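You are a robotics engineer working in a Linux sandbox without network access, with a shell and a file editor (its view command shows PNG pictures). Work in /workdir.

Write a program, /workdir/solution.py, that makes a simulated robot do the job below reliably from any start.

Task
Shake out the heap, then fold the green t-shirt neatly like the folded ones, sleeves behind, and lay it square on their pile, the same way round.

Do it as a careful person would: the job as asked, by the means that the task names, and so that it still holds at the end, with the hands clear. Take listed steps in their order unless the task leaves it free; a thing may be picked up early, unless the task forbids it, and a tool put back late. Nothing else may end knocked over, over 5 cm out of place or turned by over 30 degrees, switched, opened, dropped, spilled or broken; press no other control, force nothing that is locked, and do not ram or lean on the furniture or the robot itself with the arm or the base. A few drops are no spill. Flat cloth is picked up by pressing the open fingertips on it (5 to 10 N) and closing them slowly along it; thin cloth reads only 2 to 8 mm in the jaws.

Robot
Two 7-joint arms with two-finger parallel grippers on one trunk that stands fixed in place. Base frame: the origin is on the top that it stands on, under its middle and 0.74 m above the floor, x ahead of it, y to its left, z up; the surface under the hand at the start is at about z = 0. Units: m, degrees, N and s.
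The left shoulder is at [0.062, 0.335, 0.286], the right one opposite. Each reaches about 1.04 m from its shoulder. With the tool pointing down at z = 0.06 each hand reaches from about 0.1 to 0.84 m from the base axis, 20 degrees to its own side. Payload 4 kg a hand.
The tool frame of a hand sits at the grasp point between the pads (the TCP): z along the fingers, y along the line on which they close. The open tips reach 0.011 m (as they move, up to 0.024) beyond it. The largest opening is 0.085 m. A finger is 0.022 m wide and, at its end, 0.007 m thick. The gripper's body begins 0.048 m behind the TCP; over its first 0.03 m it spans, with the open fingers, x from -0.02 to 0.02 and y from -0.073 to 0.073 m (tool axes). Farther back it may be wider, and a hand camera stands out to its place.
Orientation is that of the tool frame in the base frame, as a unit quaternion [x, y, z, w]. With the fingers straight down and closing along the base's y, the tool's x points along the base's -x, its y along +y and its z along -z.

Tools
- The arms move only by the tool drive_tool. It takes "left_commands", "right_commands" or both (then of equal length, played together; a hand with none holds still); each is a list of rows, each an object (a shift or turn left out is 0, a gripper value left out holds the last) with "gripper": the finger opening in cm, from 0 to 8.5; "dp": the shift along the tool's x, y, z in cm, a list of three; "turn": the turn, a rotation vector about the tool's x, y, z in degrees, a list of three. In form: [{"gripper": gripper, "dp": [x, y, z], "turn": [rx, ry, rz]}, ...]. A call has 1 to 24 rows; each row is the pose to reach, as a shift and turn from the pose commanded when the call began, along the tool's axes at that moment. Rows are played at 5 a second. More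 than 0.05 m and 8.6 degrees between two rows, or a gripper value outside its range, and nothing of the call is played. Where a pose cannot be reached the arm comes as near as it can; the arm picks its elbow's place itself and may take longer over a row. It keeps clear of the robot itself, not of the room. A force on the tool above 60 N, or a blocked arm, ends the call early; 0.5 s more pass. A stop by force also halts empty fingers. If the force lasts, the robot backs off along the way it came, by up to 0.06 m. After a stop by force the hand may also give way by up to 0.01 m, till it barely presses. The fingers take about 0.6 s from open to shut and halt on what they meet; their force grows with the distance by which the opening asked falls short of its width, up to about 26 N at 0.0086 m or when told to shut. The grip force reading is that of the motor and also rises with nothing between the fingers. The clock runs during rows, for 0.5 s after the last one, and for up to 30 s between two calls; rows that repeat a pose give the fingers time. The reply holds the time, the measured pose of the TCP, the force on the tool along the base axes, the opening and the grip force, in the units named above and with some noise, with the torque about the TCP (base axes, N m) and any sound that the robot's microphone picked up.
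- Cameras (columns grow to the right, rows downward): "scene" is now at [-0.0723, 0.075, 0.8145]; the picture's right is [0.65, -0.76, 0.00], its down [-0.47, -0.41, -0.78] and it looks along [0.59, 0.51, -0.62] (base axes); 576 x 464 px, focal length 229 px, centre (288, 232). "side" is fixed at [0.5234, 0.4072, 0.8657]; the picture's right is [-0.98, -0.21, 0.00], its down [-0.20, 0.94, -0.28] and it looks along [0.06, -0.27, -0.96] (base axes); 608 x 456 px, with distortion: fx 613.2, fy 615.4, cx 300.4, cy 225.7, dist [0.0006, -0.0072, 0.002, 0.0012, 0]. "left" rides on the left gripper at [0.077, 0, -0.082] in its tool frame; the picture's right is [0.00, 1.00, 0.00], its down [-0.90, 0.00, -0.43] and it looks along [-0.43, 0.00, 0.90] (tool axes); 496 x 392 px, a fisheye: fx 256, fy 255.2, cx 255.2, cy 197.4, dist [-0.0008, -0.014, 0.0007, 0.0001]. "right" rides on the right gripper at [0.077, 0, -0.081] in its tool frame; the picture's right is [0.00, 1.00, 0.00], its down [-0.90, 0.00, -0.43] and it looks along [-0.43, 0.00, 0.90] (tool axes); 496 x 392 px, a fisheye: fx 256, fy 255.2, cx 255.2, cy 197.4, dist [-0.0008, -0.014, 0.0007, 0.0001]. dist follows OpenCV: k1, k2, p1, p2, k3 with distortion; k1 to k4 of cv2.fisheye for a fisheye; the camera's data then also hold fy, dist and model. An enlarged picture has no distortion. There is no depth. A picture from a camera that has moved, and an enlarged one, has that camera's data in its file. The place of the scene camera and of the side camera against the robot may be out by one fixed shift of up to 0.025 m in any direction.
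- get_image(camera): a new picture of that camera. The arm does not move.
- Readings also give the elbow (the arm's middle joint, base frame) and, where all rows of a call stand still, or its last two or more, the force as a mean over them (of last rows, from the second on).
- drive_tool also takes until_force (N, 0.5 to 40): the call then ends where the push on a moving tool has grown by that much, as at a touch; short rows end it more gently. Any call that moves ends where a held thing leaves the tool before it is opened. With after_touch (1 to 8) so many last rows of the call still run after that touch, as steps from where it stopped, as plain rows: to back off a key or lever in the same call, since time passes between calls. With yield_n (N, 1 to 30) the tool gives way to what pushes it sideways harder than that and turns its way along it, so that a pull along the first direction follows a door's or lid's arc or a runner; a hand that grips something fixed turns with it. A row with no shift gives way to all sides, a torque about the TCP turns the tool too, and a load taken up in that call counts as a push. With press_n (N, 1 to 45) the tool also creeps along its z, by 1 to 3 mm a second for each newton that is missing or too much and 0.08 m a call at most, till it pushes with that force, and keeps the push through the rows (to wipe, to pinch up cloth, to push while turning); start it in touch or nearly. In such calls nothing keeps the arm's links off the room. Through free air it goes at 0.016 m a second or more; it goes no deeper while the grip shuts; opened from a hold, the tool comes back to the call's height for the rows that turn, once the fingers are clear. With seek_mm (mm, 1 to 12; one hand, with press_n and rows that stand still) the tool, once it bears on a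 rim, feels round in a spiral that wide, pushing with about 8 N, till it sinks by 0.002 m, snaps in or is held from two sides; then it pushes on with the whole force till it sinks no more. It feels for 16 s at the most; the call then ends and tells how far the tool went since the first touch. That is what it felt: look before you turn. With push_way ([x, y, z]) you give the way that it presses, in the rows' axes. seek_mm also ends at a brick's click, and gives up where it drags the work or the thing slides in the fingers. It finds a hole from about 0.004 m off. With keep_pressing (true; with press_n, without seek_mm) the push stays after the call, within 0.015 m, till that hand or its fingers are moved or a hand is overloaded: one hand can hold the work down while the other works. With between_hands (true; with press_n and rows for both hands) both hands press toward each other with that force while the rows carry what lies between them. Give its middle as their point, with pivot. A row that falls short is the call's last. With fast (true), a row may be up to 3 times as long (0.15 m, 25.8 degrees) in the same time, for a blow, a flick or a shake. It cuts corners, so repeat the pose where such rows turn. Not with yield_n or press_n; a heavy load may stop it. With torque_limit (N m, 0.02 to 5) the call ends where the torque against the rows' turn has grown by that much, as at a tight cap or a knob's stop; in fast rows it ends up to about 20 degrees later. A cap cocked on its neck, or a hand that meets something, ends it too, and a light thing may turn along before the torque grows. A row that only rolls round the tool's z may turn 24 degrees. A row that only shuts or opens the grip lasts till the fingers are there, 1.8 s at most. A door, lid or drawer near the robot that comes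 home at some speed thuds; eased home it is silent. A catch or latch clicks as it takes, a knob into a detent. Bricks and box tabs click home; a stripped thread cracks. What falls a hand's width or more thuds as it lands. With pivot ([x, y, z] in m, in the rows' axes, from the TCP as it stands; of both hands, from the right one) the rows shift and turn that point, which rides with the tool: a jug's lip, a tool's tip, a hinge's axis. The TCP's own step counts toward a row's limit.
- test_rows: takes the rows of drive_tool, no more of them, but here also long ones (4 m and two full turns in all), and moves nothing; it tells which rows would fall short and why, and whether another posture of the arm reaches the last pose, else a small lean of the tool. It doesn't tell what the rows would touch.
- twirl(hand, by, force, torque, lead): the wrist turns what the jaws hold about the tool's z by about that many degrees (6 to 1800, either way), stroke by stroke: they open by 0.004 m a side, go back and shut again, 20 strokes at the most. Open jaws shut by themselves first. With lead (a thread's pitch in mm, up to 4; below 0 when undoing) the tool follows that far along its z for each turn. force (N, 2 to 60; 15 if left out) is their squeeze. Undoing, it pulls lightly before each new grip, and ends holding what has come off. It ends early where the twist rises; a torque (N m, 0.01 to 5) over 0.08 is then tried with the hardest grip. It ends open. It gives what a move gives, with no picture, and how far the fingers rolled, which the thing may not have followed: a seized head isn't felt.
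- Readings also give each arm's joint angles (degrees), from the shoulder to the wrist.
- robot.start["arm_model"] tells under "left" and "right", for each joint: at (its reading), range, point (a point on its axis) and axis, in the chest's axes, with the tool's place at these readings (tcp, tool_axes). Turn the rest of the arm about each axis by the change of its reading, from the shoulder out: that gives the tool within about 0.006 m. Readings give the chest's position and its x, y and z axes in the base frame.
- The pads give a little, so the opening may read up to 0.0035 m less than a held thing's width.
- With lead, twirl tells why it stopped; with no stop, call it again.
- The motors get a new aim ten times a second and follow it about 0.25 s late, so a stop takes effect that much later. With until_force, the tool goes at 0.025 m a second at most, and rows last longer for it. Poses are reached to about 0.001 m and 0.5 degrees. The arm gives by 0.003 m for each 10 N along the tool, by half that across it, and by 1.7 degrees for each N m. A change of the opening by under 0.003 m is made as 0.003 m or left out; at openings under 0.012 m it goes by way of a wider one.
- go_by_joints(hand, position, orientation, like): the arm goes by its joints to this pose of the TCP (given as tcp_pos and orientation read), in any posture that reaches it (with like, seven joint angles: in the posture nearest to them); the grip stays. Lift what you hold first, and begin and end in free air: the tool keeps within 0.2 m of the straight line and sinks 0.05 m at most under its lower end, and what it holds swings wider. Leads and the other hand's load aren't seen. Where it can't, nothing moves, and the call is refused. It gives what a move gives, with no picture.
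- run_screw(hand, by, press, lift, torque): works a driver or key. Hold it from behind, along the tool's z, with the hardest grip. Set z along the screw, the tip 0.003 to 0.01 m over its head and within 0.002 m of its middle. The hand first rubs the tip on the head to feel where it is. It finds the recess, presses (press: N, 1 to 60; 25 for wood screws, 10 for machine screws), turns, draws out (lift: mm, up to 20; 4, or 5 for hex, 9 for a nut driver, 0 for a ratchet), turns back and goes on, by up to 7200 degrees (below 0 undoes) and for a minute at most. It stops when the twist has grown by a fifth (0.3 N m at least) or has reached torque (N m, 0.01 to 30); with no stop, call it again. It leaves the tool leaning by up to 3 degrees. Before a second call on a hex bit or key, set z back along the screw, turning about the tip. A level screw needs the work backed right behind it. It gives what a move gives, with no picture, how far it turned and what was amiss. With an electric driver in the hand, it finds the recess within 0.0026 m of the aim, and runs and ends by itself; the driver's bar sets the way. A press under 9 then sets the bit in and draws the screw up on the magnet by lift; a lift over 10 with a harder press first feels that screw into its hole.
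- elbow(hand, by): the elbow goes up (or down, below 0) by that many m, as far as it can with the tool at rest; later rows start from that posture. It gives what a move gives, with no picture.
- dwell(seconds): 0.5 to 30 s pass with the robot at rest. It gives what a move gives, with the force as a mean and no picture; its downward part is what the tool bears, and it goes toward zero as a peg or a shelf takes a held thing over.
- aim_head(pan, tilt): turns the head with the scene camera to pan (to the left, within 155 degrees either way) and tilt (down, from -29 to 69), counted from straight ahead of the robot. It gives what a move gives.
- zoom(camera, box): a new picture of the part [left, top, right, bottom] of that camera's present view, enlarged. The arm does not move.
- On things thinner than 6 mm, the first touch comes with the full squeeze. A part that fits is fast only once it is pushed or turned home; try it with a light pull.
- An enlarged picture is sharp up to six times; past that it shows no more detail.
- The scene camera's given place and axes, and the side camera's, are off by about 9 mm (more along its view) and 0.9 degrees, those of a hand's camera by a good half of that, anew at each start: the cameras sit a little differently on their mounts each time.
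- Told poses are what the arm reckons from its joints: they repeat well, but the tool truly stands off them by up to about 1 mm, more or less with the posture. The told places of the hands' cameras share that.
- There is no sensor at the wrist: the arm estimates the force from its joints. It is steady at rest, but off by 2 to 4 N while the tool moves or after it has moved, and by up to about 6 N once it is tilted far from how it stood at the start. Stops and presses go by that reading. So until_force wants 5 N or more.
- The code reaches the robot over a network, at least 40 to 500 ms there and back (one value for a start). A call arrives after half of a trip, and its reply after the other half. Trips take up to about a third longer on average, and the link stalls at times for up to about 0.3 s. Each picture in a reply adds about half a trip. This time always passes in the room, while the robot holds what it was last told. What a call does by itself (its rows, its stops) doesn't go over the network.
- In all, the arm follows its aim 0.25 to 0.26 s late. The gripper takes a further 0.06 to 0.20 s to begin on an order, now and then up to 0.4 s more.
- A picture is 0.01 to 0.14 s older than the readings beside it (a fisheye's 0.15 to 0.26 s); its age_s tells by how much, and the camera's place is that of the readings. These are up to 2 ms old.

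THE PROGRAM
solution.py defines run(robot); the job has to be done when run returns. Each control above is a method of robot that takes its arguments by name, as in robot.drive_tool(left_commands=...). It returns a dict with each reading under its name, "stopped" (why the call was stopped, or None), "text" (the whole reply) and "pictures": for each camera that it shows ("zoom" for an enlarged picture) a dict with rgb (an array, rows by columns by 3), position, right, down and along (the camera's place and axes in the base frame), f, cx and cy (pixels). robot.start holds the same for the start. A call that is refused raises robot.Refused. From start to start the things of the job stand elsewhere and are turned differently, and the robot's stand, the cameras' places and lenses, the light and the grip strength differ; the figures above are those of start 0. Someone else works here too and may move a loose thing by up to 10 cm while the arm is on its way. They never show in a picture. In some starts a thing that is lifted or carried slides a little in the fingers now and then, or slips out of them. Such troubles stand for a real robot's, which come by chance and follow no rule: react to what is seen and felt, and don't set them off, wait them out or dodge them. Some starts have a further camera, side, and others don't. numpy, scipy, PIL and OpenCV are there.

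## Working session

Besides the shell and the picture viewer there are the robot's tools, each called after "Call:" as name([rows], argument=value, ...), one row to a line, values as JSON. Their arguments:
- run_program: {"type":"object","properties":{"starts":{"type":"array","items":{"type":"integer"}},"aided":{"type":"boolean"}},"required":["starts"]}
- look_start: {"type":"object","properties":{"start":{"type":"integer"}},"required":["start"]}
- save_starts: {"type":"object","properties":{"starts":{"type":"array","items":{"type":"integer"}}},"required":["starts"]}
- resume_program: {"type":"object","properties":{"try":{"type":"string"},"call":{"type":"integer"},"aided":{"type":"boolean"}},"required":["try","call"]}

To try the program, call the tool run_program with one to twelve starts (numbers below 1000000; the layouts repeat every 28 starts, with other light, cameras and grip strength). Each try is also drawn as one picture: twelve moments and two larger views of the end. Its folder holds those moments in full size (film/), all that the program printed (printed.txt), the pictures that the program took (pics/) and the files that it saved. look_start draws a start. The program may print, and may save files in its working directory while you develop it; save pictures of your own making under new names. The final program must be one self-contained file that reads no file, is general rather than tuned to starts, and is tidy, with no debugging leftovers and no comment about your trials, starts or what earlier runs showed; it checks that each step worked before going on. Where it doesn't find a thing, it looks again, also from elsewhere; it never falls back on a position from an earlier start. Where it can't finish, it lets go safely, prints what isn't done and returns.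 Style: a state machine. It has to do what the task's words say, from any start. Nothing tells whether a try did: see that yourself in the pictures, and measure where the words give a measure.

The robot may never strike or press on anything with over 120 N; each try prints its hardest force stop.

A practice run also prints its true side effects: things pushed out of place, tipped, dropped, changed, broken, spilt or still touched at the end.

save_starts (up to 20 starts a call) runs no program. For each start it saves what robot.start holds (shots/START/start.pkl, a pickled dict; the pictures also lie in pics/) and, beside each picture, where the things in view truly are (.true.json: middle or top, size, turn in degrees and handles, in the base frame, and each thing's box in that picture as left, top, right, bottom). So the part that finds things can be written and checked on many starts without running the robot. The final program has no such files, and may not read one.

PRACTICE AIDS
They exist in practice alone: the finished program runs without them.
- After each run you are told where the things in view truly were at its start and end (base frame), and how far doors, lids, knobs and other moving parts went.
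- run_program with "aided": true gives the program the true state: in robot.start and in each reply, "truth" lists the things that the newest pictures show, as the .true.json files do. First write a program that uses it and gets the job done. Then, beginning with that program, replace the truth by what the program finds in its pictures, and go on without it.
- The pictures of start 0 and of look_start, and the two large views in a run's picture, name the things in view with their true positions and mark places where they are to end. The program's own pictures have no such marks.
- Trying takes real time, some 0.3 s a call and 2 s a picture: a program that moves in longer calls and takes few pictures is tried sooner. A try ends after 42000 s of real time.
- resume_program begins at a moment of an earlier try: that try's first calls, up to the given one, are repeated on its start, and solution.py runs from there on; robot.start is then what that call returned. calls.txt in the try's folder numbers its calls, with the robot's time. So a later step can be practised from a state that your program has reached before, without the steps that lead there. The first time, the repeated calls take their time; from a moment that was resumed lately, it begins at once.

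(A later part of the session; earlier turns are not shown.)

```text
truly, at the end (base frame, m): green t-shirt middle [0.523, -0.157, 0.005], its own corners (two of the hem, then the upper outer ends) [[0.298, -0.314, 0.002], [0.335, -0.007, 0.001], [0.621, -0.029, 0.001], [0.585, -0.265, 0.018]], the middle of its top edge [0.716, -0.159, 0.003], 89% lying open; folded yellow t-shirt middle [0.556, 0.208, 0.037], turned -173.0 degrees; folded red t-shirt middle [0.564, 0.208, 0.016], turned -175.0 degrees; laundry tray middle [0.559, 0.211, 0.007], turned -174.0 degrees
 0.68, -0.16]), 0, 1, 0.005, 0.04880613017821106, 0.02076809620810599)
shoulders a0 -1.0809241866606953 d0 0.22000000000000003 {'left': array([  0.305,  -0.011,   0.   , -91.081,   0.   ,  -0.   ,     nan]), 'right': array([ 0.301, -0.231,  0.   , 88.919,  0.   ,  0.   ,    nan])}
#39 drive_tool real 8 clock 91.4  {'fast': True}
      l 6 [0.3039, -0.0095, 0.1587] F [1.0, -1.1, 1.1] w 0.0547 0.0 [30, 29, -34, 103, 20, 53, 18]
      r 6 [0.3031, -0.2313, 0.1598] F [-1.9, -0.9, -0.1] w 0.0551 0.1 [-7, 9, -33, 130, 8, 42, 57]
#40 drive_tool real 10 clock 92.9  
      l 4 [0.3047, -0.0115, 0.0259] F [0.7, -1.4, 2.4] w 0.0547 0.1 [37, 42, -24, 110, 30, 33, 9]
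      r 4 [0.3008, -0.2316, 0.0249] F [-0.2, -1.2, -0.6] w 0.0551 0.1 [14, 31, -9, 140, 33, 9, 33]
#41 drive_tool real 480 clock 107.5  
      l 11 [0.3062, -0.0115, 0.0266] F [-0.5, -0.8, 3.0] w 0.0023 45.0 [37, 42, -25, 110, 31, 33, 8]
      r 11 [0.3008, -0.2308, 0.0266] F [-0.4, 0.0, 3.0] w 0.0027 20.2 [14, 31, -9, 141, 33, 8, 33]
None
#42 drive_tool real 66 clock 111.0  
      l 10 [0.2586, -0.0501, 0.4582] F [-0.6, -0.1, 0.3] w 0.0023 44.7 [39, 21, -39, 56, 13, 106, 16]
      r 10 [0.2608, -0.2712, 0.4593] F [-1.1, -1.0, -0.5] w 0.0023 20.9 [-19, -14, -22, 89, -5, 104, 85]
#43 get_image real 4 clock None  
TRUTH shoulders hanging {'centre': [0.26, -0.161, 0.268], 'top_z': 0.449, 'own_corners': [[0.293, -0.316, 0.051], [0.291, -0.009, 0.048], [0.243, 0.034, 0.346], [0.219, -0.272, 0.342]], 'lies_open': 0.16, 'neck': [0.226, -0.161, 0.422]}
#44 drive_tool real 92 clock 115.8  
      l 18 [0.6813, -0.0498, 0.0332] F [-1.4, -0.3, 1.5] w 0.0023 44.7 [25, 73, -27, 33, 27, 72, 49]
      r 18 [0.6786, -0.2684, 0.0312] F [-0.5, -0.2, 0.6] w 0.0027 20.2 [-3, 60, -20, 63, 20, 59, 72]
#45 drive_tool real 30 clock 117.5  
      l 3 [0.681, -0.0499, 0.0733] F [1.4, -0.9, -0.3] w 0.0498 0.0 [25, 70, -27, 30, 26, 76, 50]
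      r 3 [0.6789, -0.2687, 0.0712] F [-0.3, -1.0, -0.2] w 0.0505 0.0 [-3, 57, -21, 62, 19, 64, 72]
#46 drive_tool real 15 clock 122.0  {'fast': True}
      l 9 [0.3582, 0.3603, 0.3573] F [-1.0, 0.8, 0.7] w 0.0851 0.1 [-20, -1, -13, 98, 0, 82, 6]
      r 9 [0.4432, -0.1839, 0.4288] F [0.7, -1.3, 0.6] w 0.0851 0.0 [24, 8, 4, 75, 0, 89, 0]
#47 zoom real 2 clock None  
TRUTH after shoulders {'centre': [0.523, -0.157, 0.005], 'top_z': 0.026, 'own_corners': [[0.298, -0.314, 0.002], [0.335, -0.007, 0.001], [0.621, -0.029, 0.001], [0.585, -0.265, 0.018]], 'lies_open': 0.89, 'neck': [0.716, -0.159, 0.003]}

start 25: the program crashed; ended at 54 s after 22 calls; force stops 0; side effects: child tee is still touched; picture: runs/006_start25/film.png
truly, at the start (base frame, m): green t-shirt middle [0.648, -0.156, 0.032], its own corners (two of the hem, then the upper outer ends) [[0.727, -0.162, 0.001], [0.654, -0.16, 0.001], [0.612, -0.051, 0.001], [0.692, -0.239, 0.001]], the middle of its top edge [0.568, -0.122, 0.005], 20% lying open; folded yellow t-shirt middle [0.595, 0.208, 0.037], turned -175.0 degrees; folded red t-shirt middle [0.601, 0.208, 0.016], turned -178.0 degrees; laundry tray middle [0.598, 0.211, 0.007], turned -176.0 degrees
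truly, at the end (base frame, m): green t-shirt middle [0.527, -0.371, 0.233], its own corners (two of the hem, then the upper outer ends) [[0.671, -0.358, 0.083], [0.412, -0.385, 0.053], [0.37, -0.371, 0.334], [0.652, -0.361, 0.279]], the middle of its top edge [0.526, -0.397, 0.199], 20% lying open
': 0.111, 'own_corners': [[0.727, -0.162, 0.001], [0.654, -0.16, 0.001], [0.612, -0.051, 0.001], [0.692, -0.239, 0.001]], 'lies_open': 0.2, 'neck': [0.568, -0.122, 0.005]}
LEFT HAS A
PLAN (0.11495320247979395, array([ 0.5 , -0.04]), 90, 1, 0.065, 0.023058928759318142, 0.035147330339949046)
sleeves a0 23.032038773366082 d0 0.1943445660590032 {'left': array([   0.614,   -0.056,    0.   , -161.075,    0.   ,   -0.   ,
            nan]), 'right': array([ 0.69 , -0.235,  0.   , 27.929,  0.   ,  0.   ,    nan])}
#19 drive_tool real 15 clock 43.5  {'fast': True}
      l 9 [0.6127, -0.0556, 0.1591] F [0.1, 0.3, -0.6] w 0.0552 0.0 [23, 65, -51, 35, 45, 90, 111]
      r 9 [0.6896, -0.2351, 0.1589] F [-0.5, -0.7, 0.7] w 0.0552 0.1 [-9, 61, -55, 50, 46, 85, -2]
#20 drive_tool real 42 clock 45.2  
      l 4 [0.6143, -0.0558, 0.0261] F [0.9, 0.1, 0.0] w 0.0552 0.2 [20, 73, -48, 45, 47, 75, 107]
      r 4 [0.6911, -0.2343, 0.0283] F [-2.1, 0.7, 5.3] w 0.0557 1.7 [-10, 70, -51, 58, 51, 71, -6]
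#21 drive_tool real 451 clock 49.7  {'press_n': 7}
      l 11 [0.6166, -0.0578, 0.0269] F [1.6, -1.9, 8.0] w 0.0036 39.8 [21, 73, -48, 45, 47, 74, 107]
      r 11 [0.6919, -0.2327, 0.0303] F [0.2, 1.2, 6.1] w 0.0036 37.9 [-10, 69, -51, 58, 51, 71, -6]
None
#22 drive_tool real 342 clock 53.7  
      l 15 [0.3666, -0.357, 0.3574] F [3.1, -1.8, -0.8] w 0.0036 38.9 [53, 48, -41, 36, 35, 73, 18]
      r 15 [0.6404, -0.3714, 0.3662] F [-1.4, 0.8, -0.9] w 0.0031 37.5 [-18, 50, -66, 33, 49, 111, 81]
Traceback (most recent call last):
  File "/workdir/dev/exp3.py", line 151, in run
    mid = e.cycle({h: o[h] - 0.005 * unit(axes[h]) for h in HANDS}, axes, 0.37, [(a, b) for a, w in ((0, 0.19), (0.07, 0.17), (0.14, 0.16), (0.21, 0.16), (0.28, 0.16)) for b in np.linspace(-w, w, 7)], 0.26, (1, -1), mode, 'sleeves', feel=True, shake=True)
  File "/workdir/dev/exp3.py", line 101, in cycle
    r.move(s.seq(lift, s.pair(0.7 * m0 + 0.3 * top, 0.8 * a0 + 0.2 * al, (d0 + first) / 2, H * 0.75, psi), s.pair(top, al, first, H + 0.03, psi)))
    ~~~~~~^^^^^^^^^^^^^^^^^^^^^^^^^^^^^^^^^^^^^^^^^^^^^^^^^^^^^^^^^^^^^^^^^^^^^^^^^^^^^^^^^^^^^^^^^^^^^^^^^^^^^^^^^^^^^^^^^^^^^^^^^^^^^^^^^^^^^^^^
  File "/workdir/dev/mot.py", line 169, in move
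    raise Failed(stopped)
mot.Failed: the left arm fell short

start 0: the program ran to its end; ended at 114 s after 53 calls; force stops 0; side effects: none; picture: runs/006_start0/film.png
truly, at the start (base frame, m): green t-shirt middle [0.623, 0.316, 0.032], its own corners (two of the hem, then the upper outer ends) [[0.69, 0.359, 0.001], [0.63, 0.316, 0.001], [0.531, 0.377, 0.001], [0.709, 0.276, 0.001]], the middle of its top edge [0.539, 0.294, 0.005], 21% lying open; folded yellow t-shirt middle [0.403, 0.537, 0.037], turned -129.0 degrees; folded red t-shirt middle [0.408, 0.542, 0.016], turned -131.0 degrees; laundry tray middle [0.402, 0.541, 0.007], turned -130.0 degrees
truly, at the end (base frame, m): green t-shirt middle [0.457, 0.096, 0.005], its own corners (two of the hem, then the upper outer ends) [[0.187, 0.07, 0.016], [0.386, -0.147, 0.013], [0.675, -0.021, 0.01], [0.417, 0.26, 0.009]], the middle of its top edge [0.605, 0.22, 0.002], 90% lying open
5, array([0.58, 0.2 ]), 40, 1, 0.058968995, 0.021049731745427985, 0.042842712474619016)
shoulders a0 49.96974072811031 d0 0.21999999999999997 {'left': array([  0.48 ,   0.254,   0.   , -40.03 ,   0.   ,  -0.   ,     nan]), 'right': array([  0.649,   0.113,   0.   , -40.03 ,   3.996,   3.006,     nan])}
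#45 drive_tool real 9 clock 94.2  {'fast': True}
      l 7 [0.4795, 0.2542, 0.1605] F [0.4, -1.1, -0.3] w 0.055 0.1 [-30, 42, -66, 101, 43, 65, -10]
      r 7 [0.6486, 0.1119, 0.1573] F [1.2, 0.5, 1.7] w 0.055 0.0 [35, 61, -3, 32, 3, 75, -77]
#46 drive_tool real 12 clock 95.6  
      l 4 [0.4801, 0.2541, 0.0255] F [0.1, -0.5, 0.9] w 0.055 0.1 [-22, 54, -52, 108, 58, 49, -21]
      r 4 [0.6472, 0.112, 0.0273] F [0.5, 1.4, -0.4] w 0.055 0.0 [36, 72, -2, 31, 3, 70, -77]
#47 drive_tool real 79 clock 98.0  {'press_n': 7}
      l 4 [0.481, 0.2535, 0.0261] F [0.3, -1.8, 6.1] w 0.0026 25.4 [-23, 54, -53, 108, 58, 49, -20]
      r 4 [0.6488, 0.113, 0.0271] F [-0.9, 0.3, 6.9] w 0.0029 25.3 [36, 73, -2, 30, 3, 71, -77]
None
#48 drive_tool real 179 clock 102.3  
      l 15 [0.1869, 0.0102, 0.4547] F [0.5, -2.4, -0.6] w 0.0026 25.9 [13, 16, -76, 72, 16, 103, -36]
      r 15 [0.33, -0.1534, 0.4551] F [1.2, 1.7, 0.7] w 0.0029 25.6 [30, 2, -2, 77, 0, 100, -83]
#49 get_image real 4 clock None  
TRUTH shoulders hanging {'centre': [0.264, -0.064, 0.267], 'top_z': 0.452, 'own_corners': [[0.161, 0.032, 0.047], [0.357, -0.159, 0.056], [0.323, -0.196, 0.319], [0.217, 0.065, 0.339]], 'lies_open': 0.14, 'neck': [0.286, -0.054, 0.425]}
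#50 drive_tool real 143 clock 107.4  
      l 18 [0.5098, 0.2834, 0.0317] F [0.2, -0.4, 0.5] w 0.0026 25.6 [-26, 55, -53, 103, 56, 52, -3]
      r 18 [0.6485, 0.1149, 0.0305] F [1.2, 1.3, 1.2] w 0.0029 25.8 [36, 67, 0, 42, 0, 59, -87]
#51 drive_tool real 30 clock 109.3  
      l 4 [0.5096, 0.2831, 0.0713] F [0.0, 0.0, -0.8] w 0.0499 0.1 [-28, 52, -57, 102, 52, 56, 0]
      r 4 [0.6488, 0.1143, 0.0699] F [1.1, 1.4, 0.2] w 0.0506 0.0 [36, 65, 0, 40, 0, 63, -87]
#52 drive_tool real 14 clock 113.6  {'fast': True}
      l 9 [0.3905, 0.1216, 0.4275] F [0.2, -0.3, -1.3] w 0.0848 0.1 [-22, 17, -75, 77, 19, 91, -17]
      r 9 [0.3604, -0.3589, 0.361] F [0.3, 0.4, -0.4] w 0.0851 0.0 [-7, -1, -1, 97, 0, 83, 5]
#53 zoom real 1 clock None  
TRUTH after shoulders {'centre': [0.457, 0.096, 0.005], 'top_z': 0.034, 'own_corners': [[0.187, 0.07, 0.016], [0.386, -0.147, 0.013], [0.675, -0.021, 0.01], [0.417, 0.26, 0.009]], 'lies_open': 0.9, 'neck': [0.605, 0.22, 0.002]}

start 2: the program ran to its end; ended at 137 s after 53 calls; force stops 0; side effects: none; picture: runs/006_start2/film.png
truly, at the start (base frame, m): green t-shirt middle [0.56, 0.33, 0.032], its own corners (two of the hem, then the upper outer ends) [[0.631, 0.365, 0.001], [0.567, 0.329, 0.001], [0.475, 0.401, 0.001], [0.641, 0.281, 0.001]], the middle of its top edge [0.474, 0.317, 0.005], 20% lying open; folded yellow t-shirt middle [0.295, 0.582, 0.037], turned -130.0 degrees; folded red t-shirt middle [0.3, 0.586, 0.016], turned -132.0 degrees; laundry tray middle [0.295, 0.586, 0.007], turned -131.0 degrees
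truly, at the end (base frame, m): green t-shirt middle [0.494, 0.273, 0.006], its own corners (two of the hem, then the upper outer ends) [[0.745, 0.343, 0.002], [0.653, 0.066, 0.0], [0.385, 0.123, 0.001], [0.458, 0.425, 0.014]], the middle of its top edge [0.317, 0.324, 0.002], 86% lying open
6055839912, array([0.34, 0.32]), -20, -1, 0.0030310005, 0.02400757564888173, 0.02476404589747455)
shoulders a0 -20.670958381816263 d0 0.22 {'left': array([ 0.693,  0.276,  0.   , 69.329,  0.   , -0.   ,    nan]), 'right': array([ 0.615,  0.07 ,  0.   , 69.329,  0.   ,  0.   ,    nan])}
#45 drive_tool real 13 clock 110.1  {'fast': True}
      l 7 [0.6917, 0.2755, 0.1593] F [0.5, -0.3, -0.6] w 0.0551 0.1 [-10, 58, -44, 51, 36, 81, -91]
      r 7 [0.6161, 0.0696, 0.1583] F [1.6, -1.8, -1.3] w 0.0551 0.0 [28, 65, -36, 29, 32, 90, 23]
#46 drive_tool real 27 clock 112.4  
      l 4 [0.6932, 0.2759, 0.0242] F [0.4, 0.5, 0.0] w 0.0551 0.0 [-11, 66, -40, 59, 40, 66, -96]
      r 4 [0.6151, 0.0707, 0.0255] F [1.6, -0.9, 1.3] w 0.0551 0.1 [26, 71, -34, 41, 34, 73, 20]
#47 drive_tool real 210 clock 121.3  
      l 11 [0.6929, 0.2757, 0.0273] F [0.5, -0.2, 2.7] w 0.0023 28.0 [-10, 66, -40, 59, 40, 67, -95]
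      r 11 [0.6163, 0.0703, 0.0272] F [-0.3, -1.4, 3.0] w 0.0023 27.2 [26, 71, -34, 41, 34, 73, 20]
None
#48 drive_tool real 80 clock 125.0  
      l 11 [0.7711, 0.2812, 0.4582] F [0.4, -1.6, -2.0] w 0.0023 27.7 [-12, 38, -47, 42, 37, 72, -88]
      r 11 [0.6985, 0.073, 0.4575] F [-1.3, -1.3, -1.1] w 0.0023 27.8 [18, 40, -41, 39, 34, 67, 25]
#49 get_image real 7 clock None  
TRUTH shoulders hanging {'centre': [0.753, 0.189, 0.275], 'top_z': 0.465, 'own_corners': [[0.765, 0.328, 0.067], [0.722, 0.07, 0.061], [0.712, 0.051, 0.304], [0.762, 0.304, 0.34]], 'lies_open': 0.14, 'neck': [0.775, 0.161, 0.437]}
#50 drive_tool real 100 clock 130.5  
      l 18 [0.3779, 0.4203, 0.0322] F [0.8, -1.4, 1.1] w 0.0023 28.2 [-41, 39, -35, 127, 50, 28, -104]
      r 18 [0.3032, 0.2178, 0.0337] F [0.9, -1.1, -0.2] w 0.0023 27.6 [50, 60, -34, 69, 34, 59, -17]
#51 drive_tool real 29 clock 132.4  
      l 3 [0.3779, 0.4206, 0.0723] F [0.7, -0.1, 0.8] w 0.0502 0.1 [-48, 35, -44, 125, 44, 35, -98]
      r 3 [0.3037, 0.2186, 0.0742] F [1.1, -2.3, 1.1] w 0.0505 0.2 [49, 57, -35, 68, 32, 64, -16]
#52 drive_tool real 13 clock 136.1  {'fast': True}
      l 10 [0.4403, 0.2718, 0.4289] F [0.1, 0.7, -0.9] w 0.0848 0.0 [-49, 23, -89, 77, 26, 94, -25]
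      r 10 [0.3596, -0.3604, 0.3583] F [0.4, -2.5, 0.9] w 0.0851 0.0 [-20, -1, -14, 98, 0, 83, 6]
#53 zoom real 2 clock None  
TRUTH after shoulders {'centre': [0.494, 0.273, 0.006], 'top_z': 0.038, 'own_corners': [[0.745, 0.343, 0.002], [0.653, 0.066, 0.0], [0.385, 0.123, 0.001], [0.458, 0.425, 0.014]], 'lies_open': 0.86, 'neck': [0.317, 0.324, 0.002]}

start 22: the program crashed; ended at 36 s after 13 calls; force stops 0; side effects: none; picture: runs/006_start22/film.png
truly, at the start (base frame, m): green t-shirt middle [0.471, 0.305, 0.032], its own corners (two of the hem, then the upper outer ends) [[0.512, 0.373, 0.001], [0.478, 0.308, 0.001], [0.362, 0.32, 0.001], [0.566, 0.307, 0.001]], the middle of its top edge [0.405, 0.248, 0.005], 21% lying open; folded yellow t-shirt middle [0.188, 0.524, 0.037], turned -128.0 degrees; folded red t-shirt middle [0.193, 0.529, 0.016], turned -130.0 degrees; laundry tray middle [0.187, 0.528, 0.007], turned -129.0 degrees
truly, at the end (base frame, m): green t-shirt middle [0.471, 0.305, 0.032], its own corners (two of the hem, then the upper outer ends) [[0.512, 0.373, 0.001], [0.478, 0.308, 0.001], [0.362, 0.32, 0.001], [0.566, 0.307, 0.001]], the middle of its top edge [0.405, 0.248, 0.005], 21% lying open
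START 22 mode 1 hemvar 2
#1 go_by_joints real 19 clock 7.7  
#2 go_by_joints real 19 clock 15.6  
#3 get_image real 3 clock None  
#4 get_image real 3 clock None  
#5 aim_head real 4 clock 18.6  
#6 get_image real 2 clock None  
#7 drive_tool real 9 clock 22.9  {'fast': True}
      l 7 [0.3998, 0.2201, 0.3994] F [1.8, -0.2, -0.8] w 0.0852 0.0 [20, 5, 2, 83, 0, 91, -117]
      r 7 [0.3994, -0.2204, 0.4003] F [1.6, -0.9, 0.6] w 0.0852 0.1 [18, 5, 0, 83, 0, 90, -117]
#8 get_image real 3 clock None  
#9 get_image real 5 clock None  
#10 drive_tool real 19 clock 28.9  {'fast': True}
      l 12 [0.4608, 0.22, 0.3011] F [-0.4, -0.1, -0.5] w 0.0852 0.0 [-31, 46, -95, 88, 47, 94, 38]
      r 12 [0.4606, -0.2196, 0.3004] F [-0.6, -0.7, 0.7] w 0.0852 0.1 [-31, 39, -85, 88, 39, 88, 45]
#11 get_image real 3 clock None  
#12 get_image real 4 clock None  
#13 drive_tool real 14 clock 35.5  {'fast': True}
      l 10 [0.0642, 0.1343, 0.3087] F [-1.2, 0.2, 0.1] w 0.0852 0.1 [74, 21, -42, 102, 16, 105, -136]
      r 10 [0.3857, -0.3251, 0.3446] F [0.9, -0.9, 0.4] w 0.0852 0.1 [-66, 16, -85, 96, 16, 82, 5]
Traceback (most recent call last):
  File "/workdir/dev/exp3.py", line 131, in run
    e.look(pile, 0.2, 0.42, 'pile', raw=True)
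    ~~~~~~^^^^^^^^^^^^^^^^^^^^^^^^^^^^^^^^^^^
  File "/workdir/dev/exp3.py", line 29, in look
    r.move(goals, 0.5, rest=1)
    ~~~~~~^^^^^^^^^^^^^^^^^^^^
  File "/workdir/dev/mot.py", line 169, in move
    raise Failed(stopped)
mot.Failed: the left arm fell short

start 14: the program crashed; ended at 137 s after 52 calls; force stops 0; side effects: none; picture: runs/006_start14/film.png
truly, at the start (base frame, m): green t-shirt middle [0.546, 0.431, 0.032], its own corners (two of the hem, then the upper outer ends) [[0.617, 0.467, 0.001], [0.554, 0.43, 0.001], [0.461, 0.502, 0.001], [0.627, 0.382, 0.001]], the middle of its top edge [0.46, 0.418, 0.005], 20% lying open; folded yellow t-shirt middle [0.326, 0.643, 0.037], turned -134.0 degrees; folded red t-shirt middle [0.327, 0.646, 0.016], turned -136.0 degrees; laundry tray middle [0.326, 0.647, 0.007], turned -135.0 degrees
truly, at the end (base frame, m): green t-shirt middle [0.616, 0.4, 0.015], its own corners (two of the hem, then the upper outer ends) [[0.462, 0.522, 0.011], [0.578, 0.556, 0.011], [0.715, 0.36, 0.034], [0.56, 0.444, 0.007]], the middle of its top edge [0.699, 0.264, 0.002], 39% lying open
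truly, parts that move: brown carton front top flap turns from 90 (shut) to 0 (open) degrees: 0 at the start, 0 to 0 on the way, 0 at the end; brown carton back top flap turns from 90 (shut) to 0 (open) degrees: 0 at the start, 0 to 0 on the way, 0 at the end

      l 8 [0.7396, 0.3645, 0.1592] F [0.7, -0.3, 0.1] w 0.0547 0.1 [-10, 64, -36, 31, 32, 89, -78]
      r 8 [0.6707, 0.1564, 0.1589] F [-1.0, 0.5, 2.4] w 0.0547 0.1 [24, 70, -66, 37, 66, 73, 12]
#46 drive_tool real 13 clock 120.8  
      l 4 [0.7423, 0.3646, 0.0255] F [0.9, 0.4, 0.4] w 0.0553 0.0 [-13, 71, -35, 41, 34, 73, -81]
      r 4 [0.6659, 0.1525, 0.0285] F [-1.3, 0.2, 1.5] w 0.0547 0.1 [25, 80, -64, 36, 69, 69, 11]
#47 drive_tool real 55 clock 123.5  {'press_n': 7}
      l 4 [0.7436, 0.3651, 0.0254] F [0.1, 0.7, 6.2] w 0.0025 33.8 [-13, 71, -35, 42, 34, 73, -81]
      r 4 [0.6678, 0.1536, 0.0259] F [0.1, -0.2, 5.9] w 0.0 27.4 [25, 80, -64, 35, 69, 69, 12]
None
#48 drive_tool real 84 clock 127.6  
      l 16 [0.4947, 0.5733, 0.4556] F [0.5, -0.4, -0.2] w 0.0025 33.5 [-51, 30, -51, 47, 26, 106, -26]
      r 16 [0.3249, 0.4285, 0.4586] F [0.4, 0.9, 1.2] w 0.0 27.2 [55, 50, -68, 33, 64, 68, -48]
#49 get_image real 10 clock None  
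TRUTH shoulders hanging {'centre': [0.49, 0.559, 0.21], 'top_z': 0.442, 'own_corners': [[0.401, 0.551, 0.029], [0.532, 0.594, 0.051], [0.583, 0.619, 0.339], [0.518, 0.529, 0.113]], 'lies_open': 0.12, 'neck': [0.509, 0.514, 0.368]}
#50 drive_tool real 98 clock 132.6  
      l 18 [0.7613, 0.249, 0.0305] F [0.3, 0.6, 0.8] w 0.0025 33.7 [-1, 75, -38, 30, 38, 79, -57]
      r 18 [0.5969, 0.1101, 0.0312] F [0.8, 0.2, 0.9] w 0.0 26.9 [26, 78, -61, 36, 59, 83, -17]
#51 drive_tool real 30 clock 134.7  
      l 4 [0.7613, 0.2496, 0.0704] F [0.2, -0.4, 0.1] w 0.05 0.1 [0, 73, -38, 28, 37, 83, -56]
      r 4 [0.5966, 0.1107, 0.0715] F [0.6, -0.3, 0.5] w 0.0503 0.0 [26, 76, -62, 34, 60, 87, -16]
#52 drive_tool real 5 clock 136.4  {'fast': True}
      l 9 [0.7603, 0.2493, 0.1881] F [-0.5, -0.4, -0.4] w 0.05 0.1 [6, 73, -36, 1, 36, 105, -47]
      r 9 [0.5966, 0.1105, 0.1996] F [0.9, 0.9, 0.3] w 0.0503 0.0 [34, 70, -60, 12, 57, 103, -5]
Traceback (most recent call last):
  File "/workdir/dev/exp3.py", line 166, in run
    e.look(mid, 0.28, 0.52, 'after shoulders')
    ~~~~~~^^^^^^^^^^^^^^^^^^^^^^^^^^^^^^^^^^^^
  File "/workdir/dev/exp3.py", line 29, in look
    r.move(goals, 0.5, rest=1)
    ~~~~~~^^^^^^^^^^^^^^^^^^^^
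  File "/workdir/dev/mot.py", line 169, in move
    raise Failed(stopped)
mot.Failed: the left arm fell short

start 24: the program crashed; ended at 123 s after 52 calls; force stops 0; side effects: none; picture: runs/006_start24/film.png
truly, at the start (base frame, m): green t-shirt middle [0.642, 0.404, 0.032], its own corners (two of the hem, then the upper outer ends) [[0.669, 0.479, 0.001], [0.648, 0.409, 0.001], [0.531, 0.398, 0.001], [0.734, 0.425, 0.001]], the middle of its top edge [0.588, 0.336, 0.005], 21% lying open; folded yellow t-shirt middle [0.424, 0.598, 0.037], turned -137.0 degrees; folded red t-shirt middle [0.424, 0.6, 0.016], turned -139.0 degrees; laundry tray middle [0.424, 0.602, 0.007], turned -138.0 degrees
truly, at the end (base frame, m): green t-shirt middle [0.521, 0.226, 0.005], its own corners (two of the hem, then the upper outer ends) [[0.29, 0.382, 0.005], [0.298, 0.061, 0.005], [0.61, 0.081, 0.001], [0.601, 0.413, 0.006]], the middle of its top edge [0.714, 0.225, 0.002], 93% lying open; folded yellow t-shirt middle [0.424, 0.598, 0.037], turned -137.0 degrees; folded red t-shirt middle [0.424, 0.6, 0.016], turned -139.0 degrees; laundry tray middle [0.424, 0.602, 0.007], turned -138.0 degrees
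     l 7 [0.7127, 0.277, 0.1611] F [0.0, -0.3, 1.3] w 0.0551 0.1 [-4, 58, -29, 44, 25, 82, -96]
      r 7 [0.6742, 0.061, 0.1619] F [0.0, 0.3, -0.5] w 0.0551 0.0 [27, 60, -17, 36, 15, 74, 42]
#46 drive_tool real 11 clock 105.4  
      l 4 [0.7122, 0.2754, 0.0252] F [-0.1, 0.6, 0.9] w 0.0551 0.1 [-5, 66, -28, 53, 28, 66, -99]
      r 4 [0.6757, 0.0581, 0.0267] F [0.4, -0.2, 0.2] w 0.0551 0.1 [28, 72, -15, 34, 16, 69, 43]
#47 drive_tool real 136 clock 109.7  
      l 11 [0.713, 0.2764, 0.0272] F [-1.5, 0.5, 1.2] w 0.0022 29.0 [-5, 65, -28, 53, 27, 65, -98]
      r 11 [0.675, 0.0587, 0.0278] F [0.7, 0.5, 1.4] w 0.0022 30.0 [28, 72, -15, 33, 15, 70, 43]
None
#48 drive_tool real 158 clock 114.0  
      l 16 [0.2602, 0.3304, 0.4596] F [0.4, 0.1, 0.7] w 0.0022 28.3 [-39, -15, -23, 89, -6, 104, -75]
      r 16 [0.2583, 0.1077, 0.4574] F [1.5, -0.2, 0.3] w 0.0022 30.4 [55, 27, -22, 44, 10, 109, 18]
#49 get_image real 7 clock None  
TRUTH shoulders hanging {'centre': [0.269, 0.224, 0.267], 'top_z': 0.449, 'own_corners': [[0.252, 0.374, 0.046], [0.249, 0.087, 0.043], [0.289, 0.114, 0.332], [0.323, 0.374, 0.345]], 'lies_open': 0.14, 'neck': [0.287, 0.22, 0.429]}
#50 drive_tool real 108 clock 118.7  
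      l 18 [0.6801, 0.3307, 0.0314] F [-2.0, 0.0, 0.6] w 0.0022 28.3 [-11, 60, -25, 64, 26, 60, -105]
      r 18 [0.6809, 0.1096, 0.0335] F [0.1, 0.5, -0.5] w 0.0022 29.5 [31, 73, -16, 30, 17, 67, 49]
#51 drive_tool real 38 clock 121.0  
      l 4 [0.6801, 0.3309, 0.0722] F [-1.9, 0.6, -0.5] w 0.05 0.0 [-11, 57, -26, 63, 24, 64, -104]
      r 4 [0.6804, 0.1099, 0.0727] F [1.7, 0.0, 0.2] w 0.0503 0.1 [32, 71, -16, 28, 16, 71, 50]
#52 drive_tool real 8 clock 123.2  {'fast': True}
      l 9 [0.6805, 0.3313, 0.1993] F [-1.7, 1.2, 1.9] w 0.0496 0.0 [-10, 50, -28, 52, 22, 81, -101]
      r 9 [0.6803, 0.1088, 0.1909] F [1.3, 1.4, -1.9] w 0.0503 0.1 [35, 73, -15, 1, 15, 95, 54]
Traceback (most recent call last):
  File "/workdir/dev/exp3.py", line 166, in run
    e.look(mid, 0.28, 0.52, 'after shoulders')
    ~~~~~~^^^^^^^^^^^^^^^^^^^^^^^^^^^^^^^^^^^^
  File "/workdir/dev/exp3.py", line 29, in look
    r.move(goals, 0.5, rest=1)
    ~~~~~~^^^^^^^^^^^^^^^^^^^^
  File "/workdir/dev/mot.py", line 169, in move
    raise Failed(stopped)
mot.Failed: the left arm fell short

start 16: the program ran to its end; ended at 118 s after 47 calls; force stops 0; side effects: none; picture: runs/006_start16/film.png
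truly, at the start (base frame, m): green t-shirt middle [0.408, -0.448, 0.032], its own corners (two of the hem, then the upper outer ends) [[0.477, -0.486, 0.001], [0.412, -0.454, 0.001], [0.42, -0.338, 0.001], [0.413, -0.542, 0.001]], the middle of its top edge [0.35, -0.383, 0.005], 20% lying open; folded yellow t-shirt middle [0.609, -0.194, 0.037], turned 141.0 degrees; folded red t-shirt middle [0.613, -0.199, 0.016], turned 138.0 degrees; laundry tray middle [0.613, -0.194, 0.007], turned 139.0 degrees
truly, at the end (base frame, m): green t-shirt middle [0.333, 0.06, 0.011], its own corners (two of the hem, then the upper outer ends) [[0.234, -0.163, 0.024], [0.132, 0.014, 0.009], [0.367, 0.211, 0.001], [0.266, 0.057, 0.001]], the middle of its top edge [0.499, 0.159, 0.002], 55% lying open
3245006692, array([0.54, 0.16]), 50, 1, -0.030969, 0.028328157299974788, 0.021049731745427985)
shoulders a0 60.10109816138544 d0 0.22 {'left': array([  0.432,   0.145,   0.   , -29.899,   0.   ,  -0.   ,     nan]), 'right': array([  0.623,   0.035,   0.   , -29.899,   0.   ,   0.   ,     nan])}
#39 drive_tool real 8 clock 89.6  {'fast': True}
      l 5 [0.4323, 0.1438, 0.1597] F [-1.4, 0.5, -0.9] w 0.0553 0.1 [-2, 30, -41, 103, 24, 54, -20]
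      r 5 [0.623, 0.0373, 0.1598] F [-0.3, -0.7, -0.2] w 0.0553 0.0 [30, 59, -9, 37, 7, 84, -65]
#40 drive_tool real 18 clock 91.3  
      l 4 [0.4321, 0.1455, 0.0262] F [-0.3, -0.1, -0.7] w 0.0553 0.0 [5, 43, -30, 111, 37, 34, -31]
      r 4 [0.6225, 0.0354, 0.0255] F [-1.1, -0.6, 0.1] w 0.0553 0.0 [29, 66, -9, 47, 9, 66, -67]
#41 drive_tool real 260 clock 100.2  {'press_n': 7}
      l 11 [0.433, 0.145, 0.0269] F [0.0, 0.3, 6.9] w 0.0025 14.2 [5, 43, -30, 111, 37, 35, -30]
      r 11 [0.6245, 0.0348, 0.0248] F [-1.8, -3.8, 6.9] w 0.0 1.7 [29, 66, -9, 47, 9, 66, -67]
None
#42 drive_tool real 166 clock 104.7  
      l 15 [0.1872, -0.0886, 0.4578] F [0.9, 0.9, -1.0] w 0.0025 13.6 [46, 24, -51, 55, 19, 107, -48]
      r 15 [0.3557, -0.2332, 0.4541] F [1.0, -0.2, -1.7] w 0.0 2.4 [11, 0, -6, 79, 0, 100, -57]
#43 get_image real 6 clock None  
TRUTH shoulders hanging {'centre': [0.195, -0.092, 0.205], 'top_z': 0.445, 'own_corners': [[0.209, -0.203, 0.002], [0.1, -0.119, 0.056], [0.136, -0.021, 0.34], [0.186, -0.024, 0.102]], 'lies_open': 0.13, 'neck': [0.17, -0.069, 0.358]}
#44 drive_tool real 116 clock 110.1  
      l 18 [0.4556, 0.2293, 0.0325] F [-0.6, 0.3, 0.4] w 0.0025 13.5 [-9, 43, -34, 112, 40, 36, -11]
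      r 18 [0.6226, 0.0883, 0.0305] F [1.0, 0.1, -1.1] w 0.0 2.5 [34, 71, -7, 33, 7, 75, -79]
#45 drive_tool real 27 clock 112.2  
      l 4 [0.4549, 0.2289, 0.0727] F [-1.8, 1.1, -0.1] w 0.05 0.1 [-11, 39, -38, 111, 35, 42, -7]
      r 4 [0.6217, 0.088, 0.0706] F [-0.9, -1.6, -1.5] w 0.0495 0.1 [34, 69, -7, 31, 7, 79, -79]
#46 drive_tool real 15 clock 118.0  {'fast': True}
      l 9 [0.3767, 0.0688, 0.4281] F [-1.4, -0.1, -2.0] w 0.0853 0.1 [-2, 14, -57, 74, 14, 90, -12]
      r 9 [0.3613, -0.3596, 0.3609] F [-0.1, -0.3, 0.7] w 0.0853 0.1 [-4, -1, 0, 97, 0, 83, 6]
#47 zoom real 2 clock None  
TRUTH after shoulders {'centre': [0.333, 0.06, 0.011], 'top_z': 0.044, 'own_corners': [[0.234, -0.163, 0.024], [0.132, 0.014, 0.009], [0.367, 0.211, 0.001], [0.266, 0.057, 0.001]], 'lies_open': 0.55, 'neck': [0.499, 0.159, 0.002]}

start 27: the program ran to its end; ended at 128 s after 53 calls; force stops 0; side effects: none; picture: runs/006_start27/film.png
truly, at the start (base frame, m): green t-shirt middle [0.433, -0.469, 0.032], its own corners (two of the hem, then the upper outer ends) [[0.474, -0.536, 0.001], [0.433, -0.476, 0.001], [0.497, -0.379, 0.001], [0.391, -0.553, 0.001]], the middle of its top edge [0.414, -0.384, 0.005], 21% lying open; folded yellow t-shirt middle [0.632, -0.235, 0.037], turned 133.0 degrees; folded red t-shirt middle [0.633, -0.234, 0.016], turned 130.0 degrees; laundry tray middle [0.636, -0.235, 0.007], turned 131.0 degrees
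truly, at the end (base frame, m): green t-shirt middle [0.448, 0.008, 0.006], its own corners (two of the hem, then the upper outer ends) [[0.431, -0.26, 0.009], [0.196, -0.074, 0.012], [0.388, 0.161, 0.001], [0.594, -0.027, 0.007]], the middle of its top edge [0.571, 0.153, -0.023], 83% lying open; folded yellow t-shirt middle [0.632, -0.235, 0.037], turned 133.0 degrees
rray([0.56, 0.14]), 50, 1, -0.016968999, 0.02076809620810599, 0.04377558326431952)
shoulders a0 49.96360561950189 d0 0.22000000000000006 {'left': array([  0.42 ,   0.174,   0.   , -40.036,   0.   ,  -0.   ,     nan]), 'right': array([  0.589,   0.033,   0.   , -40.036,   0.   ,   0.   ,     nan])}
#45 drive_tool real 6 clock 101.0  {'fast': True}
      l 5 [0.4185, 0.1743, 0.1595] F [1.4, 0.1, 0.0] w 0.0551 0.0 [16, 22, -9, 109, 4, 48, 12]
      r 5 [0.5896, 0.0335, 0.1597] F [0.5, -0.1, 0.1] w 0.0551 0.1 [34, 53, 0, 49, 0, 77, -74]
#46 drive_tool real 15 clock 102.7  
      l 4 [0.4203, 0.1748, 0.0259] F [0.3, -0.6, -0.1] w 0.0551 0.1 [18, 38, -5, 116, 8, 26, 9]
      r 4 [0.5889, 0.0317, 0.0256] F [-0.6, -1.3, -0.1] w 0.0551 0.2 [34, 61, 0, 58, 0, 60, -74]
#47 drive_tool real 63 clock 104.9  {'press_n': 7}
      l 4 [0.4215, 0.1733, 0.026] F [-0.3, -5.1, 7.1] w 0.0017 32.6 [19, 37, -5, 116, 8, 25, 8]
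      r 4 [0.5906, 0.0327, 0.0263] F [0.3, -1.2, 8.0] w 0.0017 32.3 [34, 60, 0, 58, 0, 60, -74]
None
#48 drive_tool real 125 clock 109.2  
      l 14 [0.2061, -0.1116, 0.4557] F [0.1, -0.2, -1.0] w 0.0017 32.7 [60, 24, -21, 48, 9, 107, -37]
      r 14 [0.3744, -0.2522, 0.4548] F [0.0, 1.8, -0.6] w 0.0017 32.6 [17, 2, 4, 77, 0, 100, -53]
#49 get_image real 15 clock None  
TRUTH shoulders hanging {'centre': [0.293, -0.181, 0.25], 'top_z': 0.446, 'own_corners': [[0.372, -0.299, 0.038], [0.201, -0.188, 0.039], [0.174, -0.054, 0.306], [0.415, -0.231, 0.31]], 'lies_open': 0.14, 'neck': [0.304, -0.162, 0.422]}
#50 drive_tool real 147 clock 114.8  
      l 18 [0.4758, 0.2099, 0.032] F [0.2, -1.3, -1.1] w 0.0017 33.0 [9, 40, -9, 108, 12, 32, 12]
      r 18 [0.6418, 0.0687, 0.0315] F [-1.6, 2.8, 0.8] w 0.0017 32.8 [34, 72, 1, 31, -1, 76, -73]
#51 drive_tool real 56 clock 117.5  
      l 4 [0.4761, 0.2111, 0.0722] F [0.8, 0.5, -1.4] w 0.0502 0.1 [8, 35, -11, 106, 10, 38, 14]
      r 4 [0.6422, 0.0687, 0.0715] F [-0.8, 1.7, 1.0] w 0.0502 0.0 [34, 69, 2, 29, -1, 80, -73]
#52 drive_tool real 38 clock 127.1  {'fast': True}
      l 9 [0.3961, 0.0485, 0.4282] F [1.1, -1.3, -2.1] w 0.0851 0.1 [24, 13, -21, 70, 5, 90, -4]
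      r 9 [0.361, -0.3591, 0.3614] F [0.7, 0.7, -0.9] w 0.0851 0.0 [71, 29, 116, 99, -26, 94, 47]
#53 zoom real 3 clock None  
TRUTH after shoulders {'centre': [0.448, 0.008, 0.006], 'top_z': 0.035, 'own_corners': [[0.431, -0.26, 0.009], [0.196, -0.074, 0.012], [0.388, 0.161, 0.001], [0.594, -0.027, 0.007]], 'lies_open': 0.83, 'neck': [0.571, 0.153, -0.023]}
```

```bash
cd /workdir; ls; ls runs; ls -la runs/006_start6 runs/006_start6/pics | head -80; wc -l dev/*.py
```

```text
dev
pics
runs
shots
solution.py
start0
view
003_start6
004_start6
005_start6
005_start7
005_start8
005_start9
006_start0
006_start14
006_start16
006_start2
006_start22
006_start24
006_start25
006_start27
006_start6
006_start7
006_start8
006_start9
runs/006_start6:
total 1808
drwxr-xr-x  4 agent agent    4096 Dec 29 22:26 .
drwxr-xr-x 20 agent agent    4096 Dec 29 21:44 ..
-rw-r--r--  1 agent agent     937 Jan  1  1970 calls.txt
drwxr-xr-x  2 agent agent    4096 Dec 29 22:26 film
-rw-r--r--  1 agent agent 1639230 Jan  1  1970 film.png
-rw-r--r--  1 agent agent  165866 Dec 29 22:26 log.jsonl
drwxr-xr-x  2 agent agent    4096 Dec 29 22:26 pics
-rw-r--r--  1 agent agent   10298 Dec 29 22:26 printed.txt
-rw-r--r--  1 agent agent     150 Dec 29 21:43 solution.py

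runs/006_start6/pics:
total 6768
drwxr-xr-x 2 agent agent   4096 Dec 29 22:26 .
drwxr-xr-x 4 agent agent   4096 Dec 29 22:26 ..
-rw-r--r-- 1 agent agent    269 Jan  1  1970 000_left.json
-rw-r--r-- 1 agent agent 313934 Jan  1  1970 000_left.png
-rw-r--r-- 1 agent agent    273 Jan  1  1970 000_right.json
-rw-r--r-- 1 agent agent 256398 Jan  1  1970 000_right.png
-rw-r--r-- 1 agent agent    201 Jan  1  1970 000_scene.json
-rw-r--r-- 1 agent agent 418642 Jan  1  1970 000_scene.png
-rw-r--r-- 1 agent agent    274 Jan  1  1970 000_side.json
-rw-r--r-- 1 agent agent 317726 Jan  1  1970 000_side.png
-rw-r--r-- 1 agent agent    274 Jan  1  1970 005_left.json
-rw-r--r-- 1 agent agent 313856 Jan  1  1970 005_left.png
-rw-r--r-- 1 agent agent    273 Jan  1  1970 006_right.json
-rw-r--r-- 1 agent agent 248044 Jan  1  1970 006_right.png
-rw-r--r-- 1 agent agent    198 Jan  1  1970 008_scene.json
-rw-r--r-- 1 agent agent 431909 Jan  1  1970 008_scene.png
-rw-r--r-- 1 agent agent    271 Jan  1  1970 010_left.json
-rw-r--r-- 1 agent agent 317883 Jan  1  1970 010_left.png
-rw-r--r-- 1 agent agent    276 Jan  1  1970 011_right.json
-rw-r--r-- 1 agent agent 257220 Jan  1  1970 011_right.png
-rw-r--r-- 1 agent agent    272 Jan  1  1970 014_left.json
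-rw-r--r-- 1 agent agent 316680 Jan  1  1970 014_left.png
-rw-r--r-- 1 agent agent    275 Jan  1  1970 015_right.json
-rw-r--r-- 1 agent agent 254600 Jan  1  1970 015_right.png
-rw-r--r-- 1 agent agent    275 Jan  1  1970 017_left.json
-rw-r--r-- 1 agent agent 318681 Jan  1  1970 017_left.png
-rw-r--r-- 1 agent agent    201 Jan  1  1970 018_zoom.json
-rw-r--r-- 1 agent agent 379586 Jan  1  1970 018_zoom.png
-rw-r--r-- 1 agent agent    277 Jan  1  1970 020_right.json
-rw-r--r-- 1 agent agent 261148 Jan  1  1970 020_right.png
-rw-r--r-- 1 agent agent    203 Jan  1  1970 021_zoom.json
-rw-r--r-- 1 agent agent 284855 Jan  1  1970 021_zoom.png
-rw-r--r-- 1 agent agent    198 Jan  1  1970 031_scene.json
-rw-r--r-- 1 agent agent 413077 Jan  1  1970 031_scene.png
-rw-r--r-- 1 agent agent    203 Jan  1  1970 036_zoom.json
-rw-r--r-- 1 agent agent 300514 Jan  1  1970 036_zoom.png
-rw-r--r-- 1 agent agent    200 Jan  1  1970 043_scene.json
-rw-r--r-- 1 agent agent 404321 Jan  1  1970 043_scene.png
-rw-r--r-- 1 agent agent    201 Jan  1  1970 048_zoom.json
-rw-r--r-- 1 agent agent 291464 Jan  1  1970 048_zoom.png
-rw-r--r-- 1 agent agent    200 Jan  1  1970 055_scene.json
-rw-r--r-- 1 agent agent 403741 Jan  1  1970 055_scene.png
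-rw-r--r-- 1 agent agent    203 Jan  1  1970 060_zoom.json
-rw-r--r-- 1 agent agent 292522 Jan  1  1970 060_zoom.png
  166 dev/exp3.py
   36 dev/fake.py
   30 dev/geo.py
   24 dev/kin.py
   77 dev/lib0.py
   11 dev/m.py
   11 dev/mont.py
  195 dev/mot.py
   11 dev/o1.py
   14 dev/o2.py
    9 dev/summ.py
   24 dev/t1.py
  201 dev/vis.py
  809 total
```

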